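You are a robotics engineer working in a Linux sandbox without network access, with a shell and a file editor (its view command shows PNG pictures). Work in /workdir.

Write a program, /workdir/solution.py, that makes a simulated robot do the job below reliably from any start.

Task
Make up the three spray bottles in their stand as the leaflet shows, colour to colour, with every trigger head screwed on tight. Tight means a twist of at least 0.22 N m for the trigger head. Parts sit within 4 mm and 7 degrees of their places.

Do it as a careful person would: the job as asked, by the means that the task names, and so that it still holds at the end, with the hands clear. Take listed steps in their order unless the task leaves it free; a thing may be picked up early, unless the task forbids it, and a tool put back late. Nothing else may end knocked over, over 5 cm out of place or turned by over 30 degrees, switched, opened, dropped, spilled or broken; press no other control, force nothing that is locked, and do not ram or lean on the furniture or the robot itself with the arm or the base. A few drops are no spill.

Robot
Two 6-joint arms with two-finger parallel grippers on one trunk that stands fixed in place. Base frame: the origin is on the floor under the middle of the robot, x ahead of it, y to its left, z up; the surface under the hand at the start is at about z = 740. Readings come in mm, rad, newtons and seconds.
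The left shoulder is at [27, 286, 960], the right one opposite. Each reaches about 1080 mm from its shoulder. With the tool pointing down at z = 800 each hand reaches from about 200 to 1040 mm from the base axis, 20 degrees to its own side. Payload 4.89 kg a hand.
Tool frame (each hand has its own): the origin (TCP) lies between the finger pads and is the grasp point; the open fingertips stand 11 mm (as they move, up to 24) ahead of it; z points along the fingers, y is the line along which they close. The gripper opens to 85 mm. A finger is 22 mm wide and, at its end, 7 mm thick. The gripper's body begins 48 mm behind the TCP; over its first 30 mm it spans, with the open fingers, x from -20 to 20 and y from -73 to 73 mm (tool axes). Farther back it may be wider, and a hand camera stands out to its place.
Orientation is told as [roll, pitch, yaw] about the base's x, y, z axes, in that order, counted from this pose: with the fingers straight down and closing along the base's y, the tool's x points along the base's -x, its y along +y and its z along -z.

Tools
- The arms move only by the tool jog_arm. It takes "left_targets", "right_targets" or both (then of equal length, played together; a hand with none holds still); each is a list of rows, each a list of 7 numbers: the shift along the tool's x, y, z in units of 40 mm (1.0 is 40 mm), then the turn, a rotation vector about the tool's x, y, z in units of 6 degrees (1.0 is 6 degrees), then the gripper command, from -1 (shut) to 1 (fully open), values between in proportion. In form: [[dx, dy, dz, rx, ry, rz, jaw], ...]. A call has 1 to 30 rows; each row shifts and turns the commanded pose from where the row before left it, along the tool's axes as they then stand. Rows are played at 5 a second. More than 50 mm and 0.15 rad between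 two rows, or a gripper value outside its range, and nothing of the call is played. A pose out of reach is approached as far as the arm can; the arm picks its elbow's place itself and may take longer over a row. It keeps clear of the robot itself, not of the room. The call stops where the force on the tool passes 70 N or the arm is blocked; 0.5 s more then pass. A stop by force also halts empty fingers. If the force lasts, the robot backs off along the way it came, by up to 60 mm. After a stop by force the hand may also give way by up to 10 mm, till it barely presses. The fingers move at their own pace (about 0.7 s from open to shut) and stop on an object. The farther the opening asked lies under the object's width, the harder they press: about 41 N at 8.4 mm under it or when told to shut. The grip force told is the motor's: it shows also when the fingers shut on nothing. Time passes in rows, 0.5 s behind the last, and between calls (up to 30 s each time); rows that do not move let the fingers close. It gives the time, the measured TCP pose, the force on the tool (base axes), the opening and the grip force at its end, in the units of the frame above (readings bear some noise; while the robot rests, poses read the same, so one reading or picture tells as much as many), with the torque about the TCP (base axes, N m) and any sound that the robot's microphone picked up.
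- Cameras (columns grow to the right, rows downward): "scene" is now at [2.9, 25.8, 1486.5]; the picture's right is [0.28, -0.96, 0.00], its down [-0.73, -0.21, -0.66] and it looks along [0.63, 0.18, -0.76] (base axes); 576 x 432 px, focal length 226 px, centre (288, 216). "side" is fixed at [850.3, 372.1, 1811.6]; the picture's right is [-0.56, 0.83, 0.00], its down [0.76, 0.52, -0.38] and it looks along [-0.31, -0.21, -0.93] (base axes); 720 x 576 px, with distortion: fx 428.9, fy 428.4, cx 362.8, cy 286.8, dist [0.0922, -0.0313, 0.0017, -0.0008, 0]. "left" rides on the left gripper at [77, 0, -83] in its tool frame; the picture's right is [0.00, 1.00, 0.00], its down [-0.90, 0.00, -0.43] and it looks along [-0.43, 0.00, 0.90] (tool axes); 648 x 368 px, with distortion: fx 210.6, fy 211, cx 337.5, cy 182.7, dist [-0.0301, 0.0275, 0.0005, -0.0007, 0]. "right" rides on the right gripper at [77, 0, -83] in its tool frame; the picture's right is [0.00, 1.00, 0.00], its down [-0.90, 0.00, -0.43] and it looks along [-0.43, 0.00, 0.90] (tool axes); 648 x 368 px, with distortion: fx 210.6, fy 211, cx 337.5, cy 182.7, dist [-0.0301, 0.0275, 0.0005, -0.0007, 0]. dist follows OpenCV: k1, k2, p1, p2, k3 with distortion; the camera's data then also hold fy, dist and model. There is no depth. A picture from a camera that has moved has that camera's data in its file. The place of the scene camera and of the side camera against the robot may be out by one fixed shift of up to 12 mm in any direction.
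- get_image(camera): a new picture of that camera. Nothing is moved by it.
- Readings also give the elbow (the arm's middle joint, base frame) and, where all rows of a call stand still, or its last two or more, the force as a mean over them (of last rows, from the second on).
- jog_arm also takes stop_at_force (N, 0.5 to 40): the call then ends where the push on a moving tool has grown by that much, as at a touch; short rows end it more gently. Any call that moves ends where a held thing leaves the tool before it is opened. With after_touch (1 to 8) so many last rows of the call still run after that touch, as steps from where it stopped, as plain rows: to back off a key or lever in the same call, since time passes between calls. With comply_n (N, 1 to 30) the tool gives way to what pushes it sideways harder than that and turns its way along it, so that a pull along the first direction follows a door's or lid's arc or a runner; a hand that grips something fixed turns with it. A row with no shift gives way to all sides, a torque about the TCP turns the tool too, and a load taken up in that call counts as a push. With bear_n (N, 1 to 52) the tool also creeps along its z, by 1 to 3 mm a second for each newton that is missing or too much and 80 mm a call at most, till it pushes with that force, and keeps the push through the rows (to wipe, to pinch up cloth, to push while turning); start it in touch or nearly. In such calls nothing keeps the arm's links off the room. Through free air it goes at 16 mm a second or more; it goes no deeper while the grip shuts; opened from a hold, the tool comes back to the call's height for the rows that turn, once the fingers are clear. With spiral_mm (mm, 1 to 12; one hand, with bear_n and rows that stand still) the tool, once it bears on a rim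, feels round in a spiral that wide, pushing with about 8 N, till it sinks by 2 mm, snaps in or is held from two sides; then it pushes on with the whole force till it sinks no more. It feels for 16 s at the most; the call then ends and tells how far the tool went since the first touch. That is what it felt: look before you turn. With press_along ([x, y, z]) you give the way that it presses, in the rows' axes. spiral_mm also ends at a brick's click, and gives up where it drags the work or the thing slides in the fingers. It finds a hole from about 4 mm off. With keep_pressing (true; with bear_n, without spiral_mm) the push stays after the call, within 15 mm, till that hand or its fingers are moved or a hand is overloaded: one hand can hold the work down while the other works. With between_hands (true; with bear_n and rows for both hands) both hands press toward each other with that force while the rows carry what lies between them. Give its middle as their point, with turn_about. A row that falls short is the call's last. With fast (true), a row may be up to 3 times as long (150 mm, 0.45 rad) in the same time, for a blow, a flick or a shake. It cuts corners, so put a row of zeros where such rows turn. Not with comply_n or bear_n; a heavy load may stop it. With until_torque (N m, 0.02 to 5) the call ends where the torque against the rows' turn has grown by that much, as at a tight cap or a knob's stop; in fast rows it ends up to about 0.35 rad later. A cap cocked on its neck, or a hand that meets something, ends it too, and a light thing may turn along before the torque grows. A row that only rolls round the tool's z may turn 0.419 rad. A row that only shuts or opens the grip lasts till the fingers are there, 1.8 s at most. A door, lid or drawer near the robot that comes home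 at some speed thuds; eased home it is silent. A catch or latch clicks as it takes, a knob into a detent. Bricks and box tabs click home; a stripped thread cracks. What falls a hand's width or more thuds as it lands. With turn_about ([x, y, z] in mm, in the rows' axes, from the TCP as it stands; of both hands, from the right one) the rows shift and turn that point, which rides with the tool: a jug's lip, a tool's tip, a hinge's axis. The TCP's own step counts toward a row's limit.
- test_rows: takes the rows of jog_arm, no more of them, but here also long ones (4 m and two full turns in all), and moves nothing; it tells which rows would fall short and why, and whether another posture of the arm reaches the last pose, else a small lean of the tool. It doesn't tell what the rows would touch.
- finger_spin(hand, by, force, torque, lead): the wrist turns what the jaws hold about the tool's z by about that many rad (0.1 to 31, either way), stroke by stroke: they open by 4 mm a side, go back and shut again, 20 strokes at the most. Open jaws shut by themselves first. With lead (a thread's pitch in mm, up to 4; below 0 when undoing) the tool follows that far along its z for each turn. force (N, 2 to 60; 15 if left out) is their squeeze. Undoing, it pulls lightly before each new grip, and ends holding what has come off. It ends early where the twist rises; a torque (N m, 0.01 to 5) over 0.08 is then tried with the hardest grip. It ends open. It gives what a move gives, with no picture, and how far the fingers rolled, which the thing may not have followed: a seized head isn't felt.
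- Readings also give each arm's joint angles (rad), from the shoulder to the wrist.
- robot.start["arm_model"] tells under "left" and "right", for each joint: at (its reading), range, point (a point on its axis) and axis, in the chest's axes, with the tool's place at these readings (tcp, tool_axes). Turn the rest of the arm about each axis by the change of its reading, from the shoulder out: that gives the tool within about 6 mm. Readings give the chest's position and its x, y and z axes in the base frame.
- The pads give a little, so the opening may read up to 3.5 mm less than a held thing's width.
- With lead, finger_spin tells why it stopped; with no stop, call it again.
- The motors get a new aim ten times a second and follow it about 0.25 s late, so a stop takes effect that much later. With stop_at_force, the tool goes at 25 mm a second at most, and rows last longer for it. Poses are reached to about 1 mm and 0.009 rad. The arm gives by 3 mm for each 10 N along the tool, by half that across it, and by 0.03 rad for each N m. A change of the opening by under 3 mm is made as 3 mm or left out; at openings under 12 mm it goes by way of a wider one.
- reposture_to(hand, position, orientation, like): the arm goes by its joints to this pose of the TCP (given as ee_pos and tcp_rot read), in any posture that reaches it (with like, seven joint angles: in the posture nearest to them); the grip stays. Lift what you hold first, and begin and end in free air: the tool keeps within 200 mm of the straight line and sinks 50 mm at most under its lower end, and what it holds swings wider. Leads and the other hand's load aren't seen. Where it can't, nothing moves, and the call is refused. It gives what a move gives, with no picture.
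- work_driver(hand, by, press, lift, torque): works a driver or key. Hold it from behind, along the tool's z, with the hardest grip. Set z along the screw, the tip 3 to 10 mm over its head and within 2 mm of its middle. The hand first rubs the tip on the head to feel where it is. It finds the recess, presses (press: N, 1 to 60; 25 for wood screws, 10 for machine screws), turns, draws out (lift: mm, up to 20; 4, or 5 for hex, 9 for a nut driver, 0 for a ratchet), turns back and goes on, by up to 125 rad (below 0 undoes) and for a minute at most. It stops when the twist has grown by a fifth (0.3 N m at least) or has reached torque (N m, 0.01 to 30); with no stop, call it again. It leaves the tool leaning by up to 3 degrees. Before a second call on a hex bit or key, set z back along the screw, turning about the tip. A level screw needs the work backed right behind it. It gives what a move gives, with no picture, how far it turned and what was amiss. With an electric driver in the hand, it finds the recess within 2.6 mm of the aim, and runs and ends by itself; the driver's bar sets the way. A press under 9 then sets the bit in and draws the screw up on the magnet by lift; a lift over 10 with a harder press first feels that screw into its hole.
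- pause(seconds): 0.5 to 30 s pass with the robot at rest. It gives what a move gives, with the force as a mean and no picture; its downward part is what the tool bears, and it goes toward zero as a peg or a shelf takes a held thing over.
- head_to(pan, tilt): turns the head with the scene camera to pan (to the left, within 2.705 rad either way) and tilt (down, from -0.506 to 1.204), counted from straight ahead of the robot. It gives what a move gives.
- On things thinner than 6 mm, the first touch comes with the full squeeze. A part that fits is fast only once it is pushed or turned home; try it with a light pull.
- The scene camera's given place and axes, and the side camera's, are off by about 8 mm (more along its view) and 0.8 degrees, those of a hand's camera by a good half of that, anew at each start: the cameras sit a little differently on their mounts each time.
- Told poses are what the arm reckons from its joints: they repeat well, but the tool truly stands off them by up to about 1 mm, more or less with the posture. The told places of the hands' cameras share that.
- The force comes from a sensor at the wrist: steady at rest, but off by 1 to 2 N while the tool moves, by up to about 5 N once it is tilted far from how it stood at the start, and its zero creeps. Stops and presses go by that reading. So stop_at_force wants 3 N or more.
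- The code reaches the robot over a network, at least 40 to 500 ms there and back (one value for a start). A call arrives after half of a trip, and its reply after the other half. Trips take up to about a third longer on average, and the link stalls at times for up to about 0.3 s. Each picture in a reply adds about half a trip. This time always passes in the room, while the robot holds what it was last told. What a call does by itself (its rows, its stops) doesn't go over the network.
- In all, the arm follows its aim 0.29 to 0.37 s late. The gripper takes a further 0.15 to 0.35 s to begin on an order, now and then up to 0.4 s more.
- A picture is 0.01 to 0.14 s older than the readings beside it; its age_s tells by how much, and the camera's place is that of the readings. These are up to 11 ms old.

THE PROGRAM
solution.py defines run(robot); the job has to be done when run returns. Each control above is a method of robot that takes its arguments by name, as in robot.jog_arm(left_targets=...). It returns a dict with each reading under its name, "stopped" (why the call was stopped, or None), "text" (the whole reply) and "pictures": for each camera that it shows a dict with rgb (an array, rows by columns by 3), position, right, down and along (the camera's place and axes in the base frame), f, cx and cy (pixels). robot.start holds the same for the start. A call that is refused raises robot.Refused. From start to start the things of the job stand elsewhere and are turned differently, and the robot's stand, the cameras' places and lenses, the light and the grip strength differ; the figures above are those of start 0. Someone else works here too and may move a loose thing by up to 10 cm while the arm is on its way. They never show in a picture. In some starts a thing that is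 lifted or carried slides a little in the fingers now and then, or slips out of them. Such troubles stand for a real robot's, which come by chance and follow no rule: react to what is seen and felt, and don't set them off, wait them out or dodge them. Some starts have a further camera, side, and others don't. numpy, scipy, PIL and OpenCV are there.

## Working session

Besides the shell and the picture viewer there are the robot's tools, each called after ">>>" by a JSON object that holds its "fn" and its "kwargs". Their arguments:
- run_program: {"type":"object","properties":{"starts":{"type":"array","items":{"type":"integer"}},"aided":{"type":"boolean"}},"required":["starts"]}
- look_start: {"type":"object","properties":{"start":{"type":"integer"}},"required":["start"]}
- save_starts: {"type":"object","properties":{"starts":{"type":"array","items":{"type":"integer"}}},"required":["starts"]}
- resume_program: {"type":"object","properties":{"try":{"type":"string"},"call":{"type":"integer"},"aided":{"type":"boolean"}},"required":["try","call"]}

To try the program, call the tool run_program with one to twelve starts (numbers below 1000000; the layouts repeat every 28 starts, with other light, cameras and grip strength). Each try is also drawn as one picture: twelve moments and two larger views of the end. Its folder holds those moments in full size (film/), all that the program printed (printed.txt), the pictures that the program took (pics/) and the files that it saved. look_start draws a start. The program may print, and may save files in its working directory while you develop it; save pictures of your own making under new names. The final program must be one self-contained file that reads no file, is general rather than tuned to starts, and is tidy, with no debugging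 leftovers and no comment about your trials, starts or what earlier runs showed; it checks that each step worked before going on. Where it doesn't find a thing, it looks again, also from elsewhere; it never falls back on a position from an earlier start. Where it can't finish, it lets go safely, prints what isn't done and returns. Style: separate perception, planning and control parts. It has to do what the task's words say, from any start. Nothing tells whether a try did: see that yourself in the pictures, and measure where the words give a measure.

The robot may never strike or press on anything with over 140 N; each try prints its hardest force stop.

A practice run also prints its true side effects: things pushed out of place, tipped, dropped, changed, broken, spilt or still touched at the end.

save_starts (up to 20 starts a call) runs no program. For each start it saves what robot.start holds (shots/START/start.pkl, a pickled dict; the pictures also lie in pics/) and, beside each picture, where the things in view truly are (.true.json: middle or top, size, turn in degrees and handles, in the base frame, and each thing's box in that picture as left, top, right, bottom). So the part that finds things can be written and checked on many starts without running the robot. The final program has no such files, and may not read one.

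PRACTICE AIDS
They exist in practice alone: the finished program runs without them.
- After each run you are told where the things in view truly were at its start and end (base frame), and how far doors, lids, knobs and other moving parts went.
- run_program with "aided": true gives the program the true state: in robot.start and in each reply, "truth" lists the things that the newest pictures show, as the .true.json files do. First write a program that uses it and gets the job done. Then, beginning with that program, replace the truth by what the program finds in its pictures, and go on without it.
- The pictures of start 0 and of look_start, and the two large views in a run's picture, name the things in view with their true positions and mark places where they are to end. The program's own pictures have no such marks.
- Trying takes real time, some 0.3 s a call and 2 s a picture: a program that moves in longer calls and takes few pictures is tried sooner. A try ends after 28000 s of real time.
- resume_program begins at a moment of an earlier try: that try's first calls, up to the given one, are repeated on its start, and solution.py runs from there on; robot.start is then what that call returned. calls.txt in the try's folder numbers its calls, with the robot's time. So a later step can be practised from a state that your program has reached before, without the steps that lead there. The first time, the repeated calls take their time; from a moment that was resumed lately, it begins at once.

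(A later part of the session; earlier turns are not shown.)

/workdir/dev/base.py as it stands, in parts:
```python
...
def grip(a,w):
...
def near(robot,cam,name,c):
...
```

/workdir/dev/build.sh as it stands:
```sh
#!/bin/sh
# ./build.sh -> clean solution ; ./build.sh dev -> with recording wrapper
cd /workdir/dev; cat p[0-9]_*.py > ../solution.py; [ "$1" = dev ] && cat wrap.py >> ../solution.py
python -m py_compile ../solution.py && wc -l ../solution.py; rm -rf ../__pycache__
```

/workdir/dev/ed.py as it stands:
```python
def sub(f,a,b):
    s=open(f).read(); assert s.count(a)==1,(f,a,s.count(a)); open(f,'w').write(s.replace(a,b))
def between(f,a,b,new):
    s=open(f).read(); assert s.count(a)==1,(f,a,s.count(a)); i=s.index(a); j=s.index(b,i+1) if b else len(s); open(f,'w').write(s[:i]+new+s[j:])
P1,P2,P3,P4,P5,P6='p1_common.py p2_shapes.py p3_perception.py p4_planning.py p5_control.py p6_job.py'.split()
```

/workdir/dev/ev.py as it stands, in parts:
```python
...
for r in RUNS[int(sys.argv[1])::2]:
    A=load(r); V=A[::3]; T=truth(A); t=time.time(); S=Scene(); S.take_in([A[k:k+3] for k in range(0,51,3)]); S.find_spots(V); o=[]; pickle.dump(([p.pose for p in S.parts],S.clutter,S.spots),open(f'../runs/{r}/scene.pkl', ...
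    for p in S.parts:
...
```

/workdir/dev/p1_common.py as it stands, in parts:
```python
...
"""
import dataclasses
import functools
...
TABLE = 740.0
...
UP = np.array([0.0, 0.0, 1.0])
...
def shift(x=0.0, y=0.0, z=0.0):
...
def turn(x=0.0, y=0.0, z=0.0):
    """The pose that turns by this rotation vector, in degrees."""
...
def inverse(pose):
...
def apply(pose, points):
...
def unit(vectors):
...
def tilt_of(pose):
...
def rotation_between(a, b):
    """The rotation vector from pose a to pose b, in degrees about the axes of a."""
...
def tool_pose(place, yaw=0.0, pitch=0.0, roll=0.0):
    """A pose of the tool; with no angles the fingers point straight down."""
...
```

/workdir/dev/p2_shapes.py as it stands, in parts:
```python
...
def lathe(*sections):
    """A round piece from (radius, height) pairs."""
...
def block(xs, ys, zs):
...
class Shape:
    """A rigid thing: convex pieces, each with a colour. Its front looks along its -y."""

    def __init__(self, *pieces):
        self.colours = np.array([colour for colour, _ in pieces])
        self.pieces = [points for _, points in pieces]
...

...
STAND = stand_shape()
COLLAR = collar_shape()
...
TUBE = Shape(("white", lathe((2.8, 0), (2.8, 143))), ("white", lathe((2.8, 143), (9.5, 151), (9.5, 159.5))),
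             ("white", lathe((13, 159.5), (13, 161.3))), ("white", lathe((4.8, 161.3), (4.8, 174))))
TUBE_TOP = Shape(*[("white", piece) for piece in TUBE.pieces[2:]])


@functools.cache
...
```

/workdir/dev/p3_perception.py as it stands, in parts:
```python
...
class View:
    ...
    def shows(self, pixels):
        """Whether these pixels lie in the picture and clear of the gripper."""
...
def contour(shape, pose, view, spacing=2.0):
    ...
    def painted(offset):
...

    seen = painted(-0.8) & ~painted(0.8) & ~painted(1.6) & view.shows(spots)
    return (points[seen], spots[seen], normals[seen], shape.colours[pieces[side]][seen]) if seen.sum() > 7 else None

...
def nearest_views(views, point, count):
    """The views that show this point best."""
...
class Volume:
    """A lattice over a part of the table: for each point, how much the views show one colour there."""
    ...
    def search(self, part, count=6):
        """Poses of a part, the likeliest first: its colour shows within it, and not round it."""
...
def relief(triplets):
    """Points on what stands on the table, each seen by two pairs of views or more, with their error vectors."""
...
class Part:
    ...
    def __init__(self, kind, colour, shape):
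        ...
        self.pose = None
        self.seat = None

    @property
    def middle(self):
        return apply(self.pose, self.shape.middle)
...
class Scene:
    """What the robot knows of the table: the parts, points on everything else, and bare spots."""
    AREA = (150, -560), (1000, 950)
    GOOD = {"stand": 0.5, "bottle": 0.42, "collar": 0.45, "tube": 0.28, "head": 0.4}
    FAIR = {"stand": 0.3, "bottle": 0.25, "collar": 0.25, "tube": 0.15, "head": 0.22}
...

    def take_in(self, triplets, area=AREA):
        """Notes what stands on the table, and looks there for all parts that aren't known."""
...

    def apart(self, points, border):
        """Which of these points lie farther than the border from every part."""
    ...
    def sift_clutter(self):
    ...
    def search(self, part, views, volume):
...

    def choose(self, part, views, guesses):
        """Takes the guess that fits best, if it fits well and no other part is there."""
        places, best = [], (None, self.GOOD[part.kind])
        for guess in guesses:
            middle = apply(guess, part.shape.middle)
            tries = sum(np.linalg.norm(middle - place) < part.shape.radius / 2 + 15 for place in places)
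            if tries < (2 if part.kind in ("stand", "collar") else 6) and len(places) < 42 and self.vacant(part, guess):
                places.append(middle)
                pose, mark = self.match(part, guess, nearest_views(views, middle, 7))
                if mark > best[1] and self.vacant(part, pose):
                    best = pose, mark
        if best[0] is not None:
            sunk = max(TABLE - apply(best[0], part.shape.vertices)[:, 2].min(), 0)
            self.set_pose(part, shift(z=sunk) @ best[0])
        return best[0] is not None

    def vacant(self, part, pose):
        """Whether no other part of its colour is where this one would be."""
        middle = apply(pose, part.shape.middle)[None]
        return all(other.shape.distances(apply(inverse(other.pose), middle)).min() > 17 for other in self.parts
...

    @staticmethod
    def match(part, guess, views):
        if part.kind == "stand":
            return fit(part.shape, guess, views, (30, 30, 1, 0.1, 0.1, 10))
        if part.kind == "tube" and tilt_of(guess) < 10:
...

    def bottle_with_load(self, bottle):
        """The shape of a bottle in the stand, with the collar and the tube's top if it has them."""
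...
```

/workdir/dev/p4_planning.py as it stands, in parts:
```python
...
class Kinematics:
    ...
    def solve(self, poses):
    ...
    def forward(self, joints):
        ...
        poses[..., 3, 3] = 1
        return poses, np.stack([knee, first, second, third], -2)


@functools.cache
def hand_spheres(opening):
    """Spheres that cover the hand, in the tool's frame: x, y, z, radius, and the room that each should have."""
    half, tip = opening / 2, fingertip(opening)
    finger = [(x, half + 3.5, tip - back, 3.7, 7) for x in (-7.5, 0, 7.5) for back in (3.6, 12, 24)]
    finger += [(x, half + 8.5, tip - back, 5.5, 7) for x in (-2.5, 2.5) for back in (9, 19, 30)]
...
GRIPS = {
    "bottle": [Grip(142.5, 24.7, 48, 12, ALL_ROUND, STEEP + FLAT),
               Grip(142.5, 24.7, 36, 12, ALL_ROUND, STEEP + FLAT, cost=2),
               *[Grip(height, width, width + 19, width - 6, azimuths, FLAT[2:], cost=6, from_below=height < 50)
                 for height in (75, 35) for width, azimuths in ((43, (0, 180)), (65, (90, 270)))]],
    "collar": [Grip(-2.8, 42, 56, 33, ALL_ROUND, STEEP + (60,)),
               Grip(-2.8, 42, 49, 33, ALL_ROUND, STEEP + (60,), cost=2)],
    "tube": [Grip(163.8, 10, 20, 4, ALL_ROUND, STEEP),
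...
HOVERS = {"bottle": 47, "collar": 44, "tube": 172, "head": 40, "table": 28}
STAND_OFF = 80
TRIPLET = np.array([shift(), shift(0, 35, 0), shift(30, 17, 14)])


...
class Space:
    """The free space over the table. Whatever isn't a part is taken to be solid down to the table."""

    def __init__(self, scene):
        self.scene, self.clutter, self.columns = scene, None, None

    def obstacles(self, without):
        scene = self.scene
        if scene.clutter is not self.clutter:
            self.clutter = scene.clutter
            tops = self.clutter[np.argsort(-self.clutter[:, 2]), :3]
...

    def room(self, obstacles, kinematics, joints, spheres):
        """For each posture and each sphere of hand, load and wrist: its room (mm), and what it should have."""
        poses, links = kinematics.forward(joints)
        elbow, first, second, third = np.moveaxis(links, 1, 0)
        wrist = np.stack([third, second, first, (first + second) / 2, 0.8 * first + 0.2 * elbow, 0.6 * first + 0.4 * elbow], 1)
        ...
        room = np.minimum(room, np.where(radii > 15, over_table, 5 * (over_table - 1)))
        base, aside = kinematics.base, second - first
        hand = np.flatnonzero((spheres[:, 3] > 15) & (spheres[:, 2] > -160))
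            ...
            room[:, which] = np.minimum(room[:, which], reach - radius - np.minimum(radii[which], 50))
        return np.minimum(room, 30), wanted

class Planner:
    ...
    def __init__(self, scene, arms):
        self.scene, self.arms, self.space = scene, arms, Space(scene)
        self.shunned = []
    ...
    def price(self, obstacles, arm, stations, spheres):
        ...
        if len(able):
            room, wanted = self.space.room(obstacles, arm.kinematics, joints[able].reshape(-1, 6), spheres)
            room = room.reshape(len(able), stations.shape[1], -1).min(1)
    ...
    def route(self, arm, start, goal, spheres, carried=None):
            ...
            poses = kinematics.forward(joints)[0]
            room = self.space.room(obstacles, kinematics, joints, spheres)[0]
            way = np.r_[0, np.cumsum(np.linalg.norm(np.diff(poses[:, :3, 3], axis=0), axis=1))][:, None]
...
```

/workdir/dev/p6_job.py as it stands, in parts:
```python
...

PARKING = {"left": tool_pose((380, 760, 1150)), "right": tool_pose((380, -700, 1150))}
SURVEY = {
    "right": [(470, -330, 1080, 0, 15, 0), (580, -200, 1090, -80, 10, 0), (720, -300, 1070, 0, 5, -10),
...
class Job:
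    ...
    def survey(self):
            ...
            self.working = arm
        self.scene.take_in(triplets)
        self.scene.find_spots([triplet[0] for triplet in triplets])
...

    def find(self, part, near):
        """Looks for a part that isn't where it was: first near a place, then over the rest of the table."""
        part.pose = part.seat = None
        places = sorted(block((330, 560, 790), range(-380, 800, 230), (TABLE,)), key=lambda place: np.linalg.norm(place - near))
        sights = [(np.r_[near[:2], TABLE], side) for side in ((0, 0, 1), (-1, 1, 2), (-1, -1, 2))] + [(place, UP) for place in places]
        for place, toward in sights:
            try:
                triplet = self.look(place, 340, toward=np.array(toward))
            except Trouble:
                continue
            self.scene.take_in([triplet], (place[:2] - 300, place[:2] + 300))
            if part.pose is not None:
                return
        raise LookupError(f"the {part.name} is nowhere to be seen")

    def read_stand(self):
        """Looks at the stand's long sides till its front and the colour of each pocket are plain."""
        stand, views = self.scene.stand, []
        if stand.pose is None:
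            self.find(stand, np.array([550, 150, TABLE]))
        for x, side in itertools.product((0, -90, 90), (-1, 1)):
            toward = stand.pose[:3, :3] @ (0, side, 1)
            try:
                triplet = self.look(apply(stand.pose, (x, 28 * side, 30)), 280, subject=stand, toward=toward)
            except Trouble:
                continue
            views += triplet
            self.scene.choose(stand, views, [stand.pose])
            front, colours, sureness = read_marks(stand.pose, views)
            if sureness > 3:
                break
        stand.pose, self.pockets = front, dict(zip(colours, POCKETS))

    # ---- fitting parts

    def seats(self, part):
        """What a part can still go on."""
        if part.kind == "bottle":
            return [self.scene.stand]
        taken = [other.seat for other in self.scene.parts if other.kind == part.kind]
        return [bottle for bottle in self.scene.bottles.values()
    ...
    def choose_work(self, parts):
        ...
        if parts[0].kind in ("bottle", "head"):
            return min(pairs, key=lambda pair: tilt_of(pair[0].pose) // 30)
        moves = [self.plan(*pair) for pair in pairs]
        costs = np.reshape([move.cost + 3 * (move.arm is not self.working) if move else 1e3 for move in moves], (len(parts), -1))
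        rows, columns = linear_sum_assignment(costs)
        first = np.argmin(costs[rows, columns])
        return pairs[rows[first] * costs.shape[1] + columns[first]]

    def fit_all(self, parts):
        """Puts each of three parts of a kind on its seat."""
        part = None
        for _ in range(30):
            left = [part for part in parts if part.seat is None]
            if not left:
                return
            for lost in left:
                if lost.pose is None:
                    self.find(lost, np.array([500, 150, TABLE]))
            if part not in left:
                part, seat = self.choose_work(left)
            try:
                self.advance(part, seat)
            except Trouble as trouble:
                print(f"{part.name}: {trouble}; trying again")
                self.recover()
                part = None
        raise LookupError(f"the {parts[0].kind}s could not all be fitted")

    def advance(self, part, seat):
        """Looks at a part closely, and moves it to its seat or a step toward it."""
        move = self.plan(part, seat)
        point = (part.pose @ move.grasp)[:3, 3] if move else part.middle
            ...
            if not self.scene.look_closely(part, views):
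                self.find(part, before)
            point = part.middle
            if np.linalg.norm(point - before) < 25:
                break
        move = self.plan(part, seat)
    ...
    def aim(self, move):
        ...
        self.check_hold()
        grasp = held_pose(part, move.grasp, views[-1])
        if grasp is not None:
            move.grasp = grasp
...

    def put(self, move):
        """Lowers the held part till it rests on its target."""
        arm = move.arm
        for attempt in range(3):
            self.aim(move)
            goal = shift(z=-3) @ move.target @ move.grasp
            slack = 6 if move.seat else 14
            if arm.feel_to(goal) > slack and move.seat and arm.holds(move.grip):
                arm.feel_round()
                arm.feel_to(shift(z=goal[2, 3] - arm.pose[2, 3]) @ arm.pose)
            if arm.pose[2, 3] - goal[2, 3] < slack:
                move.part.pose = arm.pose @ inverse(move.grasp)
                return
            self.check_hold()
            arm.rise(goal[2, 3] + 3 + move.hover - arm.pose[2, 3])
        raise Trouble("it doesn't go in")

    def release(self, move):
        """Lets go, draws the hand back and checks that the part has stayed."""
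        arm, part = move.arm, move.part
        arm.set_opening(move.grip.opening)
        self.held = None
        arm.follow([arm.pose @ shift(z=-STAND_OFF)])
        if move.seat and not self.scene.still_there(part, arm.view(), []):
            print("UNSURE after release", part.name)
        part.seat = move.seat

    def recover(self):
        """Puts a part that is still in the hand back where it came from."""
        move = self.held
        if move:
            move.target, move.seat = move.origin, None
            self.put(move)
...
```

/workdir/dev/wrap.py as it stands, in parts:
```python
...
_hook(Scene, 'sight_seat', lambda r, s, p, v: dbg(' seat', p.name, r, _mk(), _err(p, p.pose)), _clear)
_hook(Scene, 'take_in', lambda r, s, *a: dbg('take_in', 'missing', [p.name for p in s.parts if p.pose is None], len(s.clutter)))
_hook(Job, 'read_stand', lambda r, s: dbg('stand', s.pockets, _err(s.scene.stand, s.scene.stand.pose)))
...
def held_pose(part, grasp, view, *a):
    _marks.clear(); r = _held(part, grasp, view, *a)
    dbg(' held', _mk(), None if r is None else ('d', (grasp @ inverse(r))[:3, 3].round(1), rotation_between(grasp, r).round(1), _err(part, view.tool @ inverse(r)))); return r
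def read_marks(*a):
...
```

```bash
cd /workdir/dev && export OMP_NUM_THREADS=1 && python - <<'E'
from ed import *
# ---- shapes
sub(P2,'''TUBE_TOP = Shape(*[("white", piece) for piece in TUBE.pieces[2:]])
''','''TUBE_TOP = Shape(*[("white", piece) for piece in TUBE.pieces[2:]])
COLLAR_ON_NECK = Shape(*zip(COLLAR.colours, COLLAR.pieces), ("hidden", lathe((13.4, -5), (13.4, 26))))
''')
sub(P2,'''"""A rigid thing: convex pieces, each with a colour. Its front looks along its -y."""''',
'''"""A rigid thing: convex pieces, each with a colour. Its front looks along its -y.

    A piece without a colour isn't looked for; a "hidden" one only covers what lies behind it.
    """''')
# ---- perception
sub(P3,'''    seen = painted(-0.8) & ~painted(0.8) & ~painted(1.6) & view.shows(spots)
    return (points[seen], spots[seen], normals[seen], shape.colours[pieces[side]][seen]) if seen.sum() > 7 else None''',
'''    colours = shape.colours[pieces[side]]
    seen = painted(-0.8) & ~painted(0.8) & ~painted(1.6) & view.shows(spots) & (colours != "hidden")
    return (points[seen], spots[seen], normals[seen], colours[seen]) if seen.sum() > 7 else None''')
sub(P3,'''        self.seat = None

''','''        self.seat = None
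        self.troubles = 0

''')
sub(P3,'''"bottle": 0.42, "collar": 0.45,''','''"bottle": 0.42, "collar": 0.52,''')
between(P3,'    def take_in(','    def apart(','''    def take_in(self, triplets, parts, area=AREA):
        """Notes what stands on the table, and looks there for these parts."""
        views = [triplet[0] for triplet in triplets] if len(triplets) > 1 else triplets[0]
        self.clutter = np.vstack([self.clutter, relief(triplets)])
        self.sift_clutter()
        volume = Volume(views, *area)
        for part in parts:
            if self.search(part, views, volume):
                self.sift_clutter()

''')
between(P3,'    def choose(','    def vacant(','''    def choose(self, part, views, guesses):
        """Takes the guess that fits best, if it fits well, doesn't float and no other part is there."""
        def underside(pose):
            return apply(pose, part.shape.vertices)[:, 2].min()

        places, best = [], (None, self.GOOD[part.kind])
        for guess in guesses:
            middle = apply(guess, part.shape.middle)
            tries = sum(np.linalg.norm(middle - place) < part.shape.radius / 2 + 15 for place in places)
            if tries < (2 if part.kind in ("stand", "collar") else 6) and len(places) < 42 and self.vacant(part, guess):
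                places.append(middle)
                pose, mark = self.match(part, guess, nearest_views(views, middle, 7))
                if mark > best[1] and TABLE - 10 < underside(pose) < underside(guess) + 25 and self.vacant(part, pose):
                    best = pose, mark
        if best[0] is not None:
            self.set_pose(part, shift(z=max(TABLE - underside(best[0]), 0)) @ best[0])
        return best[0] is not None

''')
sub(P3,'''            return fit(part.shape, guess, views, (30, 30, 1, 0.1, 0.1, 10))''','''            return fit(self.with_load(part), guess, views, (30, 30, 1, 0.1, 0.1, 10))''')
sub(P3,'''    @staticmethod
    def match(part, guess, views):''','''    def match(self, part, guess, views):''')
between(P3,'    def bottle_with_load(',None,'''    def with_load(self, part):
        """The shape of a part with what shows of the parts that sit on it."""
        pieces = list(zip(part.shape.colours, part.shape.pieces))
        for other in self.parts:
            if other.seat is part:
                load = TUBE_TOP if other.kind == "tube" else self.with_load(other)
                pieces += zip(load.colours, [apply(inverse(part.pose) @ other.pose, piece) for piece in load.pieces])
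        return Shape(*pieces)

    def sight_seat(self, seat, views):
        """Refines the pose of the stand, or of a bottle in it. Tells whether it is where it was."""
        if seat is self.stand:
            pose, mark = fit(STAND, seat.pose, views, (3, 3, 0.5, 0.1, 0.1, 1.5))
        else:
            neck = apply(seat.pose, (0, 0, 150))
            pose, mark = fit(self.with_load(seat), seat.pose, views, (3, 3, 0.7, 0.15, 0.15, 4), pivot=neck)
        if mark > 0.3:
            self.set_pose(seat, pose)
        return mark > 0.3

    def sits(self, part, target, views):
        """Whether the views show a part on its seat, in the target's pose."""
        shape = {"collar": COLLAR_ON_NECK, "tube": TUBE_TOP}.get(part.kind, part.shape)
        pose, mark = fit(shape, target, views, (1.5, 1.5, 1, 0.5, 0.5, 3))
        return mark > self.FAIR[part.kind] and np.linalg.norm(apply(pose - target, shape.middle)) < 3.5


def held_pose(part, grasp, view, squash):
    """The tool's pose in the frame of the part that it holds, as a view shows it; None if it shows none.

    The squash is the share of its width that the fingers leave to the part.
    """
    pinch = apply(view.tool, (0, 0, 16))
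    pressed = view.tool @ np.diag([1, squash, 1, 1]) @ inverse(view.tool)

    def trial(slide, play):
        guess = view.tool @ slide @ inverse(grasp)
        pose, mark = fit(part.shape, pressed @ guess, [view], play, (8, 6, 4, 3, 2, 2, 2), view.tool[:3, :3], pinch)
        return pose @ inverse(pressed @ guess) @ guess, mark

    pose, mark = trial(np.eye(4), (0.5, 0.5, 0.5, 0.3, 0.5, 0.7))
    slides = [shift(x, 0, 16 + z) @ turn(y=angle) @ shift(z=-16)
              for x, z in ((0, 0), (0, 6), (-6, 0), (6, 0)) for angle in (0, -10, 10)]
    slid = max((trial(slide, (3, 0.3, 3, 0.3, 5, 1)) for slide in slides), key=lambda result: result[1])
    if slid[1] > mark + 0.08:
        pose, mark = slid
    return inverse(pose) @ view.tool if mark > Scene.FAIR[part.kind] else None
''')
# ---- planning
sub(P4,'''        return poses, np.stack([knee, first, second, third], -2)
''','''        return poses, np.stack([knee, first, second, third], -2)

    def chain(self, pose):
        """The corners of the arm, from the shoulder to the tool, when the tool has this pose."""
        elbow, first, second, third = self.forward(self.solve(pose)[0])[1]
        aside = second - first
        return [self.base, self.base + aside, elbow + aside, elbow, first, second, third, pose[:3, 3]]
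''')
sub(P4,'''STAND_OFF = 80
''','''STAND_OFF = 80
PARKING = {"left": tool_pose((380, 760, 1150)), "right": tool_pose((380, -700, 1150))}
''')
sub(P4,'''    """The free space over the table. Whatever isn't a part is taken to be solid down to the table."""

    def __init__(self, scene):
        self.scene, self.clutter, self.columns = scene, None, None
''','''    """The free space over the table. Whatever isn't a part is taken to be solid down to the table.

    While one arm works, the other one is taken to be parked.
    """

    def __init__(self, scene, arms):
        self.scene, self.clutter, self.columns = scene, None, None
        self.parked = {arm: other.kinematics.chain(PARKING[other.side]) for arm, other in itertools.permutations(arms)}
''')
sub(P4,'''    def room(self, obstacles, kinematics, joints, spheres):''','''    def room(self, obstacles, arm, joints, spheres):''')
sub(P4,'''        poses, links = kinematics.forward(joints)
''','''        poses, links = arm.kinematics.forward(joints)
''')
between(P4,'        base, aside = kinematics.base','        return np.minimum(room, 30), wanted','''        base, aside, parked = arm.kinematics.base, second - first, self.parked[arm]
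        hand = np.flatnonzero((spheres[:, 3] > 15) & (spheres[:, 2] > -160))
        bulky = np.flatnonzero(radii[:len(spheres) + 2] > 15)
        capsules = [(elbow, first, 44, hand), (base + aside, elbow + aside, 58, bulky), (base, base + aside, 66, bulky),
                    (base, base * (1, 1, 0), 85, bulky), (UP, 1500 * UP, 110, bulky)]
        capsules += [(start, end, 100, np.flatnonzero(radii > 25)) for start, end in zip(parked, parked[1:])]
        for start, end, radius, which in capsules:
            reach = segment_distances(centres[:, which], start[..., None, :], end[..., None, :])
            room[:, which] = np.minimum(room[:, which], reach - radius - np.minimum(radii[which], 50))
''')
sub(P4,'scene, arms, Space(scene)','scene, arms, Space(scene, arms)')
sub(P4,'self.space.room(obstacles, arm.kinematics, joints[able]','self.space.room(obstacles, arm, joints[able]')
sub(P4,'self.space.room(obstacles, kinematics, joints, spheres)','self.space.room(obstacles, arm, joints, spheres)')
sub(P4,'Grip(142.5, 24.7, 48, 12, ALL_ROUND, STEEP + FLAT)','Grip(143, 26.5, 48, 12, ALL_ROUND, STEEP + FLAT)')
sub(P4,'Grip(142.5, 24.7, 36, 12,','Grip(143, 26.5, 36, 12,')
sub(P4,'Grip(-2.8, 42, 56, 33,','Grip(-2.8, 43, 58, 33,')
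sub(P4,'Grip(-2.8, 42, 49, 33,','Grip(-2.8, 43, 51, 33,')
sub(P6,'''PARKING = {"left": tool_pose((380, 760, 1150)), "right": tool_pose((380, -700, 1150))}
''','')
sub('ev.py','range(0,51,3)])','range(0,51,3)],S.parts)')
E
grep -n "test_rows" ../runs/013_start0/dbg.txt | cut -c1-200 | head -8
cat > t1.py <<'E'
from rp import *
L=Log('013')
class A:
    def __init__(s,side): s.side=side; s.kinematics=Kinematics(L.start['arm_model'][side],np.array(L.start['chest position']))
arms={s:A(s) for s in ('left','right')}
for s in arms: print(s,np.round(arms[s].kinematics.chain(PARKING[s])))
# clearance to the parked arm along test_rows
pose={}
for n,(name,kw,r) in enumerate(L.calls):
    if name=='test_rows':
        side='left' if 'left_targets' in kw else 'right'; P=pose[side]; D=[]
        ch=arms['left' if side=='right' else 'right'].kinematics.chain(PARKING['left' if side=='right' else 'right'])
        for row in kw[side+'_targets']:
            P=P@shift(*np.multiply(row[:3],40))@turn(*np.multiply(row[3:6],6)); c=np.array(arms[side].kinematics.chain(P)); pts=np.vstack([np.linspace(a,b,6) for a,b in zip(c[2:],c[3:])])
            D.append(min(segment_distances(pts,a,b).min() for a,b in zip(ch,ch[1:])))
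        if min(D)<260 or 'fall short' in r['text']: print(n+1,side,round(min(D)),np.round(D)[-6:],r['text'][:150] if 'fall short' in r['text'] else '')
    for s in arms:
        if s+'_ee_pos' in r: pose[s]=tool_pose(r[s+'_ee_pos'],*np.degrees(r[s+'_tcp_rot'])[::-1])
E
python t1.py
```

```text
32:213 285 test_rows right hand would fall short: row 11, 12 (row 11: the arm would meet the other arm; short by 34.0 mm and 0.052 rad; no clear posture reaches the last pose from here; it does with t
33:214 285 test_rows right hand would fall short: row 10, 11 (row 10: the arm would meet the other arm; short by 4.0 mm and 0.017 rad; no clear posture reaches the last pose from here; it does with th
34:215 285 test_rows right hand would fall short: row 15 (row 15: the arm would meet the other arm; short by 16.0 mm and 0.07 rad; another posture of the arm reaches the last pose)
56:313 432 test_rows right hand would fall short: row 14 (row 14: the arm would meet the other arm; short by 37.0 mm and 0.035 rad; another posture of the arm reaches the last pose)
57:314 432 test_rows right hand would fall short: row 14, 15 (row 14: the arm would meet the other arm; short by 35.0 mm and 0.0 rad; no clear posture reaches the last pose from here; it does with the
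58:315 432 test_rows right hand would fall short: row 14, 15 (row 14: the arm would meet the other arm; short by 26.0 mm and 0.035 rad; no clear posture reaches the last pose from here; it does with t
59:316 432 test_rows right hand would fall short: row 14 (row 14: the arm would meet the other arm; short by 23.0 mm and 0.052 rad; another posture of the arm reaches the last pose)
153:565 1051 test_rows right hand would fall short: row 29, 30 (row 29: the arm would meet the other arm; short by 10.0 mm and 0.0 rad; another posture of the arm reaches the last pose)
left [[  60.  420.  960.]
 [ 180.  360.  960.]
 [ 160.  320. 1383.]
 [  40.  380. 1383.]
 [ 215.  731. 1392.]
 [ 335.  671. 1392.]
 [ 380.  760. 1392.]
 [ 380.  760. 1150.]]
right [[  60. -420.  960.]
 [ 175. -352.  960.]
 [ 131. -276. 1376.]
 [  15. -344. 1376.]
 [ 214. -682. 1392.]
 [ 329. -614. 1392.]
 [ 380. -700. 1392.]
 [ 380. -700. 1150.]]
183 right 171 [328. 258. 223. 188. 171. 204.] 
191 right 225 [225. 246. 266. 268. 267.] 
213 right 55 [169. 132.  96.  60.  55.  87.] right hand would fall short: row 11, 12 (row 11: the arm would meet the other arm; short by 34.0 mm and 0.052 rad; no clear posture reaches the last p
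214 right 66 [177. 141. 104.  66.  80. 101.] right hand would fall short: row 10, 11 (row 10: the arm would meet the other arm; short by 4.0 mm and 0.017 rad; no clear posture reaches the last po
215 right 101 [176. 152. 127. 101. 132. 133.] right hand would fall short: row 15 (row 15: the arm would meet the other arm; short by 16.0 mm and 0.07 rad; another posture of the arm reaches the l
216 right 138 [234. 203. 171. 139. 138. 166.] 
224 right 135 [142. 140. 137. 135. 140. 140.] 
236 right 152 [401. 435. 443. 445. 401. 401.] 
255 right 177 [284. 257. 230. 202. 182. 177.] 
263 right 177 [202. 183. 177.] 
270 right 177 [202. 182. 177.] 
277 right 176 [624. 622. 618. 612. 606. 598.] 
313 right 65 [171. 137. 102.  65.  86. 102.] right hand would fall short: row 14 (row 14: the arm would meet the other arm; short by 37.0 mm and 0.035 rad; another posture of the arm reaches the 
314 right 54 [166. 131.  95.  59.  54.  88.] right hand would fall short: row 14, 15 (row 14: the arm would meet the other arm; short by 35.0 mm and 0.0 rad; no clear posture reaches the last pos
315 right 58 [182. 147. 111.  76.  58.  91.] right hand would fall short: row 14, 15 (row 14: the arm would meet the other arm; short by 26.0 mm and 0.035 rad; no clear posture reaches the last p
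316 right 106 [196. 165. 133. 106. 141. 134.] right hand would fall short: row 14 (row 14: the arm would meet the other arm; short by 23.0 mm and 0.052 rad; another posture of the arm reaches the 
565 right 106 [240. 166. 128. 128. 106. 112.] right hand would fall short: row 29, 30 (row 29: the arm would meet the other arm; short by 10.0 mm and 0.0 rad; another posture of the arm reaches th
566 right 178 [305. 271. 238. 207. 188. 178.] 
574 right 180 [210. 190. 180.] 
581 right 177 [623. 620. 616. 611. 604. 597.] 
```

```bash
cd /workdir/dev && export OMP_NUM_THREADS=1 && python - <<'E'
from ed import *
sub(P4,'(start, end, 100, np.flatnonzero','(start, end, 80, np.flatnonzero')
sub(P6,'self.scene.take_in(triplets)','self.scene.take_in(triplets, self.scene.parts)')
between(P6,'    def find(self, part, near):','    def read_stand(','''    def find(self, part, near):
        """Looks for a part that isn't where it was: on the seats near a place, then ever farther from that place."""
        scene = self.scene
        scene.set_pose(part, None)
        part.seat = None
        if self.find_on_seat(part, near):
            return
        places = sorted(block((330, 560, 790), range(-380, 800, 230), (TABLE,)), key=lambda place: np.linalg.norm(place - near))
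        sights = [(np.r_[near[:2], TABLE], side) for side in ((0, 0, 1), (-1, 1, 2), (-1, -1, 2))]
        for place, toward in sights + [(place, UP) for place in places]:
            with contextlib.suppress(Trouble):
                first = self.look(place, 340, toward=np.array(toward))
                scene.take_in([first], [part], (place[:2] - 300, place[:2] + 300))
                if part.pose is not None:
                    other_side = unit((part.middle - first[0].eye) * (1, 1, 0)) + 3 * UP
                    second = self.look(part.middle, 240, subject=part, toward=other_side)
                    if scene.choose(part, first + second, [part.pose]):
                        return
            part.pose = None
        raise LookupError(f"the {part.name} is nowhere to be seen")

    def find_on_seat(self, part, near):
        """Whether a part has dropped onto a seat near this place."""
        for seat in self.seats(part):
            targets = self.targets(part, seat)
            if np.linalg.norm((targets[0, :3, 3] - near)[:2]) < 70:
                views = self.look(apply(seat.pose @ inverse(seat.pose) @ targets[0], part.shape.middle), 240)
                if part.kind == "head":
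                    return self.scene.choose(part, views, [targets[0] @ turn(z=yaw) for yaw in range(0, 360, 20)])
                if self.scene.sits(part, targets[0], views):
                    part.pose, part.seat = targets[0], seat
                    return True
        return False

''')
sub(P6,'apply(seat.pose @ inverse(seat.pose) @ targets[0], part.shape.middle)','apply(targets[0], part.shape.vertices[-1] * UP)')
sub(P6,'''        scene.set_pose(part, None)
        part.seat = None
''','''        part.pose = part.seat = None
''')
sub(P6,'''        if part.kind == "bottle":
            return [self.scene.stand]
''','''        if part.kind in ("stand", "bottle"):
            return [self.scene.stand] * (part.kind == "bottle")
''')
sub(P1,'import dataclasses','import contextlib\nimport dataclasses')
sub(P6,'''            return min(pairs, key=lambda pair: tilt_of(pair[0].pose) // 30)
        moves = [self.plan(*pair) for pair in pairs]
        costs = np.reshape([move.cost + 3 * (move.arm is not self.working) if move else 1e3 for move in moves], (len(parts), -1))
        rows, columns = linear_sum_assignment(costs)
        first = np.argmin(costs[rows, columns])
''','''            return min(pairs, key=lambda pair: (pair[0].troubles // 2, tilt_of(pair[0].pose) // 30))
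        moves = [self.plan(*pair) for pair in pairs]
        costs = np.reshape([move.cost + 3 * (move.arm is not self.working) if move else 1e3 for move in moves], (len(parts), -1))
        rows, columns = linear_sum_assignment(costs)
        first = np.argmin(costs[rows, columns] + [1e3 * (part.troubles // 2) for part in parts])
''')
between(P6,'    def fit_all(self, parts):','    def advance(','''    def fit_all(self, parts):
        """Puts each of three parts of a kind on its seat."""
        part = None
        for _ in range(16):
            left = [part for part in parts if part.seat is None]
            if not left:
                return
            try:
                for lost in left:
                    if lost.pose is None:
                        self.find(lost, np.array([500, 150, TABLE]))
                if part not in left:
                    part, seat = self.choose_work(left)
                self.advance(part, seat)
            except Trouble as trouble:
                print(f"{parts[0].kind}: {trouble}; trying again")
                self.recover()
                if part:
                    part.troubles += 1
                part = None
        raise LookupError(f"the {parts[0].kind}s could not all be fitted")

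''')
sub(P6,'''                self.find(part, before)
''','''                self.find(part, before)
            if part.seat:
                return
''')
sub(P6,'''        grasp = held_pose(part, move.grasp, views[-1])
''','''        squash = min((arm.opening + 0.2) / move.grip.width, 1) if part.kind == "bottle" else 1
        grasp = held_pose(part, move.grasp, views[-1], squash)
''')
between(P6,'    def put(self, move):','    def recover(','''    def put(self, move):
        """Lowers the held part till it rests on its target."""
        arm = move.arm
        for attempt in range(3):
            self.aim(move)
            goal = shift(z=-3) @ move.target @ move.grasp
            slack = 6 if move.seat else 14
            if arm.feel_to(goal) > slack and attempt and move.seat and arm.holds(move.grip):
                arm.feel_round()
                arm.feel_to(shift(z=goal[2, 3] - arm.pose[2, 3]) @ arm.pose)
            self.check_hold()
            if arm.pose[2, 3] - goal[2, 3] < slack:
                move.part.pose = arm.pose @ inverse(move.grasp)
                return
            arm.rise(goal[2, 3] + 3 + move.hover - arm.pose[2, 3])
        raise Trouble("it doesn't go in")

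    def release(self, move):
        """Lets go, draws the hand back and checks that the part sits on its seat."""
        arm, part, scene = move.arm, move.part, self.scene
        arm.set_opening(move.grip.opening)
        self.held = None
        arm.follow([arm.pose @ shift(z=-STAND_OFF)])
        if move.seat:
            part.pose = part.pose if part.kind == "head" else move.target
            top = apply(part.pose, part.shape.vertices[-1] * UP)
            if not (scene.sits(part, part.pose, [arm.view()]) or scene.sits(part, part.pose, self.look(top, 220))):
                self.find(part, top)
                raise Trouble("it hasn't stayed on its seat")
            part.seat = move.seat

''')
sub('wrap.py',"_hook(Scene, 'take_in'","_hook(Scene, 'sits', lambda r, s, p, t, v: dbg(' sits', r, _mk(), _err(p, t)), _clear)\n_hook(Scene, 'take_in'")
sub('wrap.py',"""    dbg(' held', _mk(), None if r is None else ('d', (grasp @ inverse(r))[:3, 3].round(1), rotation_between(grasp, r).round(1), _err(part, view.tool @ inverse(r)))); return r""",
"""    dbg(' held', _mk(), None if r is None else 'd %s %s %s' % ((inverse(r) @ grasp)[:3, 3].round(1), rotation_between(r, grasp).round(1), _err(part, view.tool @ inverse(r)))); return r""")
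E
./build.sh dev
```

```text
1741 ../solution.py
```

>>> {"fn": "run_program", "kwargs": {"starts": [0,1,3,7], "aided": true}}

```text
start 0: the program ran to its end; ended at 1311 s after 829 calls; force stops 0; side effects: none; picture: runs/014_start0/film.png
truly, at the start (base frame, mm): bottle stand middle [604.0, 227.0, 763.0], turned -91.0 degrees; washroom refill bottle middle [535.0, 555.0, 834.0], turned -90.0 degrees; warning collar middle [428.0, 620.0, 751.0], turned 154.0 degrees; dip tube middle [475.0, -194.0, 835.0], turned -90.0 degrees; glass refill bottle middle [796.0, 571.0, 826.0], turned 160.0 degrees; warning collar middle [369.0, 234.0, 745.0], turned -174.0 degrees; dip tube middle [571.0, -194.0, 835.0], turned -90.0 degrees; counter refill bottle middle [446.0, 251.0, 826.0], turned 86.0 degrees; warning collar middle [355.0, 353.0, 745.0], turned 157.0 degrees; dip tube middle [666.0, -195.0, 835.0], turned -90.0 degrees; trigger head middle [646.0, -136.0, 765.0], turned -99.0 degrees; trigger head middle [439.0, 121.0, 757.0], turned 55.0 degrees; trigger head middle [541.0, -97.0, 782.0], turned 125.0 degrees; cistern block box middle [660.0, -285.0, 781.0], turned -86.0 degrees; spray leaflet middle [849.0, 214.0, 873.0], turned -92.0 degrees; cistern block box middle [750.0, -280.0, 781.0], turned -96.0 degrees
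truly, at the end (base frame, mm): bottle stand middle [604.0, 227.0, 763.0], turned -91.0 degrees; washroom refill bottle middle [607.0, 342.0, 839.0], turned -91.0 degrees; warning collar middle [607.0, 342.0, 899.0], turned 112.0 degrees; dip tube middle [603.0, 111.0, 854.0], turned -63.0 degrees; glass refill bottle middle [605.0, 227.0, 839.0], turned 86.0 degrees; warning collar middle [602.0, 113.0, 899.0], turned 156.0 degrees; dip tube middle [606.0, 228.0, 854.0], turned -64.0 degrees; counter refill bottle middle [602.0, 112.0, 839.0], turned 87.0 degrees; warning collar middle [606.0, 227.0, 899.0], turned 115.0 degrees; dip tube middle [606.0, 342.0, 854.0], turned -31.0 degrees; trigger head middle [646.0, -136.0, 765.0], turned -99.0 degrees; trigger head middle [589.0, 231.0, 940.0], turned -102.0 degrees; trigger head middle [540.0, -98.0, 782.0], turned 125.0 degrees; yellow display tray left front ear middle [611.0, -439.0, 741.0], turned to 0.0 degrees (shut 90.0, open 0.0); cistern block box middle [660.0, -285.0, 781.0], turned -86.0 degrees; trigger board middle [571.0, -134.0, 764.0], turned -90.0 degrees
truly, parts that move: yellow display tray left front ear turns from 90 (shut) to 0 (open) degrees: 0 at the start, 0 to 0 on the way, 0 at the end; yellow display tray left inner wall turns from 90 (shut) to 0 (open) degrees: 0 at the start, 0 to 0 on the way, 0 at the end; yellow display tray left back ear turns from 90 (shut) to 0 (open) degrees: 0 at the start, 0 to 0 on the way, 0 at the end
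387 tube: it isn't between the fingers; trying again
467 head: it doesn't go in; trying again
522 head: it doesn't go in; trying again
538 head: no room to take it; trying again
545 head: no room to take it; trying again
625 SCREW turned 728.8027737608882 off 4.961861123008492 sunk 5.699288290732056
829 Not done: the blue head is nowhere to be seen
calls 829 robot s 1310 real s 1593

start 1: the program ran to its end; ended at 1491 s after 908 calls; force stops 0; side effects: none; picture: runs/014_start1/film.png
truly, at the start (base frame, mm): bottle stand middle [522.0, 159.0, 763.0], turned -89.0 degrees; washroom refill bottle middle [485.0, 505.0, 834.0], turned -90.0 degrees; warning collar middle [523.0, 582.0, 745.0], turned 128.0 degrees; dip tube middle [357.0, -233.0, 835.0], turned -86.0 degrees; glass refill bottle middle [417.0, 205.0, 826.0], turned 141.0 degrees; warning collar middle [439.0, 600.0, 745.0], turned -95.0 degrees; dip tube middle [452.0, -226.0, 835.0], turned -86.0 degrees; counter refill bottle middle [386.0, 285.0, 826.0], turned 7.0 degrees; warning collar middle [643.0, 554.0, 751.0], turned -137.0 degrees; dip tube middle [546.0, -220.0, 835.0], turned -86.0 degrees; trigger head middle [638.0, -134.0, 757.0], turned 89.0 degrees; trigger head middle [330.0, 57.0, 757.0], turned -140.0 degrees; trigger head middle [445.0, -120.0, 782.0], turned -176.0 degrees; cistern block box middle [610.0, -335.0, 781.0], turned -86.0 degrees; cistern block box middle [700.0, -330.0, 781.0], turned -96.0 degrees; yellow display tray left inner wall middle [655.0, -431.0, 741.0], turned to 0.0 degrees (shut 90.0, open 0.0)
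truly, at the end (base frame, mm): bottle stand middle [522.0, 159.0, 763.0], turned -89.0 degrees; washroom refill bottle middle [519.0, 274.0, 839.0], turned -88.0 degrees; warning collar middle [519.0, 274.0, 899.0], turned 92.0 degrees; dip tube middle [372.0, -231.0, 752.0], turned -156.0 degrees; glass refill bottle middle [522.0, 159.0, 839.0], turned 91.0 degrees; warning collar middle [522.0, 159.0, 899.0], turned -149.0 degrees; dip tube middle [484.0, -251.0, 758.0], turned -147.0 degrees; counter refill bottle middle [524.0, 45.0, 839.0], turned -88.0 degrees; warning collar middle [525.0, 44.0, 899.0], turned 149.0 degrees; dip tube middle [491.0, -253.0, 753.0], turned 171.0 degrees; trigger head middle [638.0, -134.0, 757.0], turned 89.0 degrees; trigger head middle [330.0, 57.0, 757.0], turned -140.0 degrees; trigger head middle [445.0, -120.0, 782.0], turned -176.0 degrees; cistern block box middle [610.0, -335.0, 781.0], turned -86.0 degrees; yellow display tray left front ear middle [561.0, -489.0, 741.0], turned to 0.0 degrees (shut 90.0, open 0.0); yellow display tray left inner wall middle [655.0, -431.0, 741.0], turned to 0.0 degrees (shut 90.0, open 0.0)
truly, parts that move: yellow display tray left inner wall turns from 90 (shut) to 0 (open) degrees: 0 at the start, 0 to 0 on the way, 0 at the end; yellow display tray left front ear turns from 90 (shut) to 0 (open) degrees: 0 at the start, 0 to 0 on the way, 0 at the end; yellow display tray front wall turns from 90 (shut) to 0 (open) degrees: 0 at the start, 0 to 0 on the way, 0 at the end; yellow display tray left wall top turns from 90 (shut) to 0 (open) degrees: 0 at the start, 0 to 0 on the way, 0 at the end
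360 tube: it doesn't go in; trying again
403 tube: its seat isn't where it was; trying again
460 tube: it doesn't go in; trying again
522 tube: the grip failed; trying again
572 tube: it doesn't go in; trying again
594 tube: no room to take it; trying again
622 tube: its seat isn't where it was; trying again
652 tube: the grip failed; trying again
673 tube: the grip failed; trying again
785 tube: no room to take it; trying again
792 tube: no room to take it; trying again
799 tube: no room to take it; trying again
824 tube: its seat isn't where it was; trying again
857 tube: its seat isn't where it was; trying again
886 tube: the grip failed; trying again
908 tube: the grip failed; trying again
908 Not done: the tubes could not all be fitted
calls 908 robot s 1491 real s 1805

start 3: the program ran to its end; ended at 349 s after 234 calls; force stops 0; side effects: spray bottle2 is still touched; picture: runs/014_start3/film.png
truly, at the start (base frame, mm): bottle stand middle [540.0, 154.0, 763.0], turned -90.0 degrees; washroom refill bottle middle [485.0, 505.0, 834.0], turned -90.0 degrees; warning collar middle [442.0, 314.0, 745.0], turned -135.0 degrees; dip tube middle [381.0, -236.0, 835.0], turned -87.0 degrees; glass refill bottle middle [695.0, 586.0, 826.0], turned -176.0 degrees; warning collar middle [407.0, 174.0, 745.0], turned -94.0 degrees; dip tube middle [476.0, -231.0, 835.0], turned -87.0 degrees; counter refill bottle middle [300.0, 264.0, 826.0], turned -27.0 degrees; warning collar middle [551.0, 369.0, 753.0], turned 150.0 degrees; dip tube middle [571.0, -227.0, 835.0], turned -87.0 degrees; trigger head middle [644.0, -140.0, 757.0], turned 41.0 degrees; trigger head middle [307.0, -230.0, 759.0], turned -177.0 degrees; trigger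 head middle [484.0, -160.0, 782.0], turned -75.0 degrees; cistern block box middle [610.0, -335.0, 781.0], turned -86.0 degrees; yellow display tray left outer wall middle [655.0, -490.0, 741.0], turned to 0.0 degrees (shut 90.0, open 0.0); yellow display tray left wall top middle [655.0, -460.0, 741.0], turned to 0.0 degrees (shut 90.0, open 0.0)
truly, at the end (base frame, mm): bottle stand middle [540.0, 154.0, 763.0], turned -90.0 degrees; washroom refill bottle middle [540.0, 269.0, 839.0], turned -91.0 degrees; warning collar middle [442.0, 314.0, 745.0], turned -135.0 degrees; dip tube middle [381.0, -236.0, 835.0], turned -87.0 degrees; glass refill bottle middle [541.0, 155.0, 839.0], turned 90.0 degrees; warning collar middle [407.0, 174.0, 745.0], turned -94.0 degrees; dip tube middle [476.0, -231.0, 835.0], turned -87.0 degrees; counter refill bottle middle [542.0, 41.0, 881.0], turned -90.0 degrees; warning collar middle [551.0, 369.0, 753.0], turned 149.0 degrees; dip tube middle [571.0, -227.0, 835.0], turned -87.0 degrees; trigger head middle [644.0, -140.0, 757.0], turned 41.0 degrees; trigger head middle [307.0, -230.0, 759.0], turned -177.0 degrees; trigger head middle [484.0, -160.0, 782.0], turned -75.0 degrees; spray leaflet middle [779.0, 144.0, 873.0], turned -87.0 degrees; trigger board middle [473.0, -172.0, 764.0], turned -87.0 degrees; bleach ticket middle [536.0, 772.0, 771.0], turned -90.0 degrees
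truly, parts that move: yellow display tray left outer wall turns from 90 (shut) to 0 (open) degrees: 0 at the start, 0 to 0 on the way, 0 at the end; yellow display tray left wall top turns from 90 (shut) to 0 (open) degrees: 0 at the start, 0 to 0 on the way, 0 at the end; yellow display tray left inner wall turns from 90 (shut) to 0 (open) degrees: 0 at the start, 0 to 0 on the way, 0 at the end; yellow display tray left front ear turns from 90 (shut) to 0 (open) degrees: 0 at the start, 0 to 0 on the way, 0 at the end
233 bottle: it doesn't go in; trying again
234 Not done: no way there
calls 234 robot s 348 real s 426

start 7: the program ran to its end; ended at 1968 s after 967 calls; force stops 0; side effects: none; picture: runs/014_start7/film.png
truly, at the start (base frame, mm): bottle stand middle [484.0, 70.0, 763.0], turned -91.0 degrees; washroom refill bottle middle [470.0, 396.0, 834.0], turned -90.0 degrees; warning collar middle [376.0, 81.0, 745.0], turned -28.0 degrees; dip tube middle [377.0, -303.0, 835.0], turned -87.0 degrees; glass refill bottle middle [710.0, 421.0, 762.0], turned -83.0 degrees; warning collar middle [373.0, 162.0, 745.0], turned -42.0 degrees; dip tube middle [473.0, -297.0, 835.0], turned -87.0 degrees; counter refill bottle middle [418.0, 294.0, 834.0], turned 138.0 degrees; warning collar middle [394.0, 484.0, 745.0], turned -159.0 degrees; dip tube middle [567.0, -291.0, 835.0], turned -87.0 degrees; trigger head middle [369.0, -387.0, 757.0], turned -103.0 degrees; trigger head middle [286.0, -173.0, 760.0], turned -148.0 degrees; trigger head middle [466.0, -191.0, 782.0], turned -177.0 degrees; cistern block box middle [610.0, -435.0, 781.0], turned -86.0 degrees; yellow display tray left front ear middle [561.0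, -589.0, 741.0], turned to 0.0 degrees (shut 90.0, open 0.0); cistern block box middle [700.0, -430.0, 781.0], turned -96.0 degrees
truly, at the end (base frame, mm): bottle stand middle [484.0, 70.0, 763.0], turned -91.0 degrees; washroom refill bottle middle [485.0, 184.0, 839.0], turned -86.0 degrees; warning collar middle [482.0, -45.0, 899.0], turned -56.0 degrees; dip tube middle [482.0, -44.0, 854.0], turned -65.0 degrees; glass refill bottle middle [484.0, 69.0, 839.0], turned -92.0 degrees; warning collar middle [484.0, 69.0, 899.0], turned -39.0 degrees; dip tube middle [485.0, 184.0, 854.0], turned -22.0 degrees; counter refill bottle middle [482.0, -45.0, 839.0], turned 94.0 degrees; warning collar middle [485.0, 183.0, 899.0], turned 174.0 degrees; dip tube middle [483.0, 69.0, 854.0], turned -59.0 degrees; trigger head middle [474.0, 196.0, 940.0], turned -136.0 degrees; trigger head middle [387.0, -12.0, 774.0], turned 100.0 degrees; trigger head middle [466.0, -44.0, 940.0], turned -94.0 degrees; trigger board middle [469.0, -237.0, 764.0], turned -87.0 degrees; bottle board middle [469.0, 351.0, 748.0], turned -90.0 degrees; spray leaflet middle [775.0, 23.0, 873.0], turned -79.0 degrees
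truly, parts that move: yellow display tray left front ear turns from 90 (shut) to 0 (open) degrees: 0 at the start, 0 to 0 on the way, 0 at the end; yellow display tray left inner wall turns from 90 (shut) to 0 (open) degrees: 0 at the start, 0 to 0 on the way, 0 at the end; yellow display tray front wall turns from 90 (shut) to 0 (open) degrees: 0 at the start, 0 to 0 on the way, 0 at the end
499 SCREW turned 745.1189632500029 off -12.83751101139537 sunk 6.1009381442579524
645 SCREW turned 790.5168025837165 off -55.55012113031142 sunk 7.7009967807790645
759 head: no way there; trying again
967 Not done: the heads could not all be fitted
calls 967 robot s 1968 real s 2326
```

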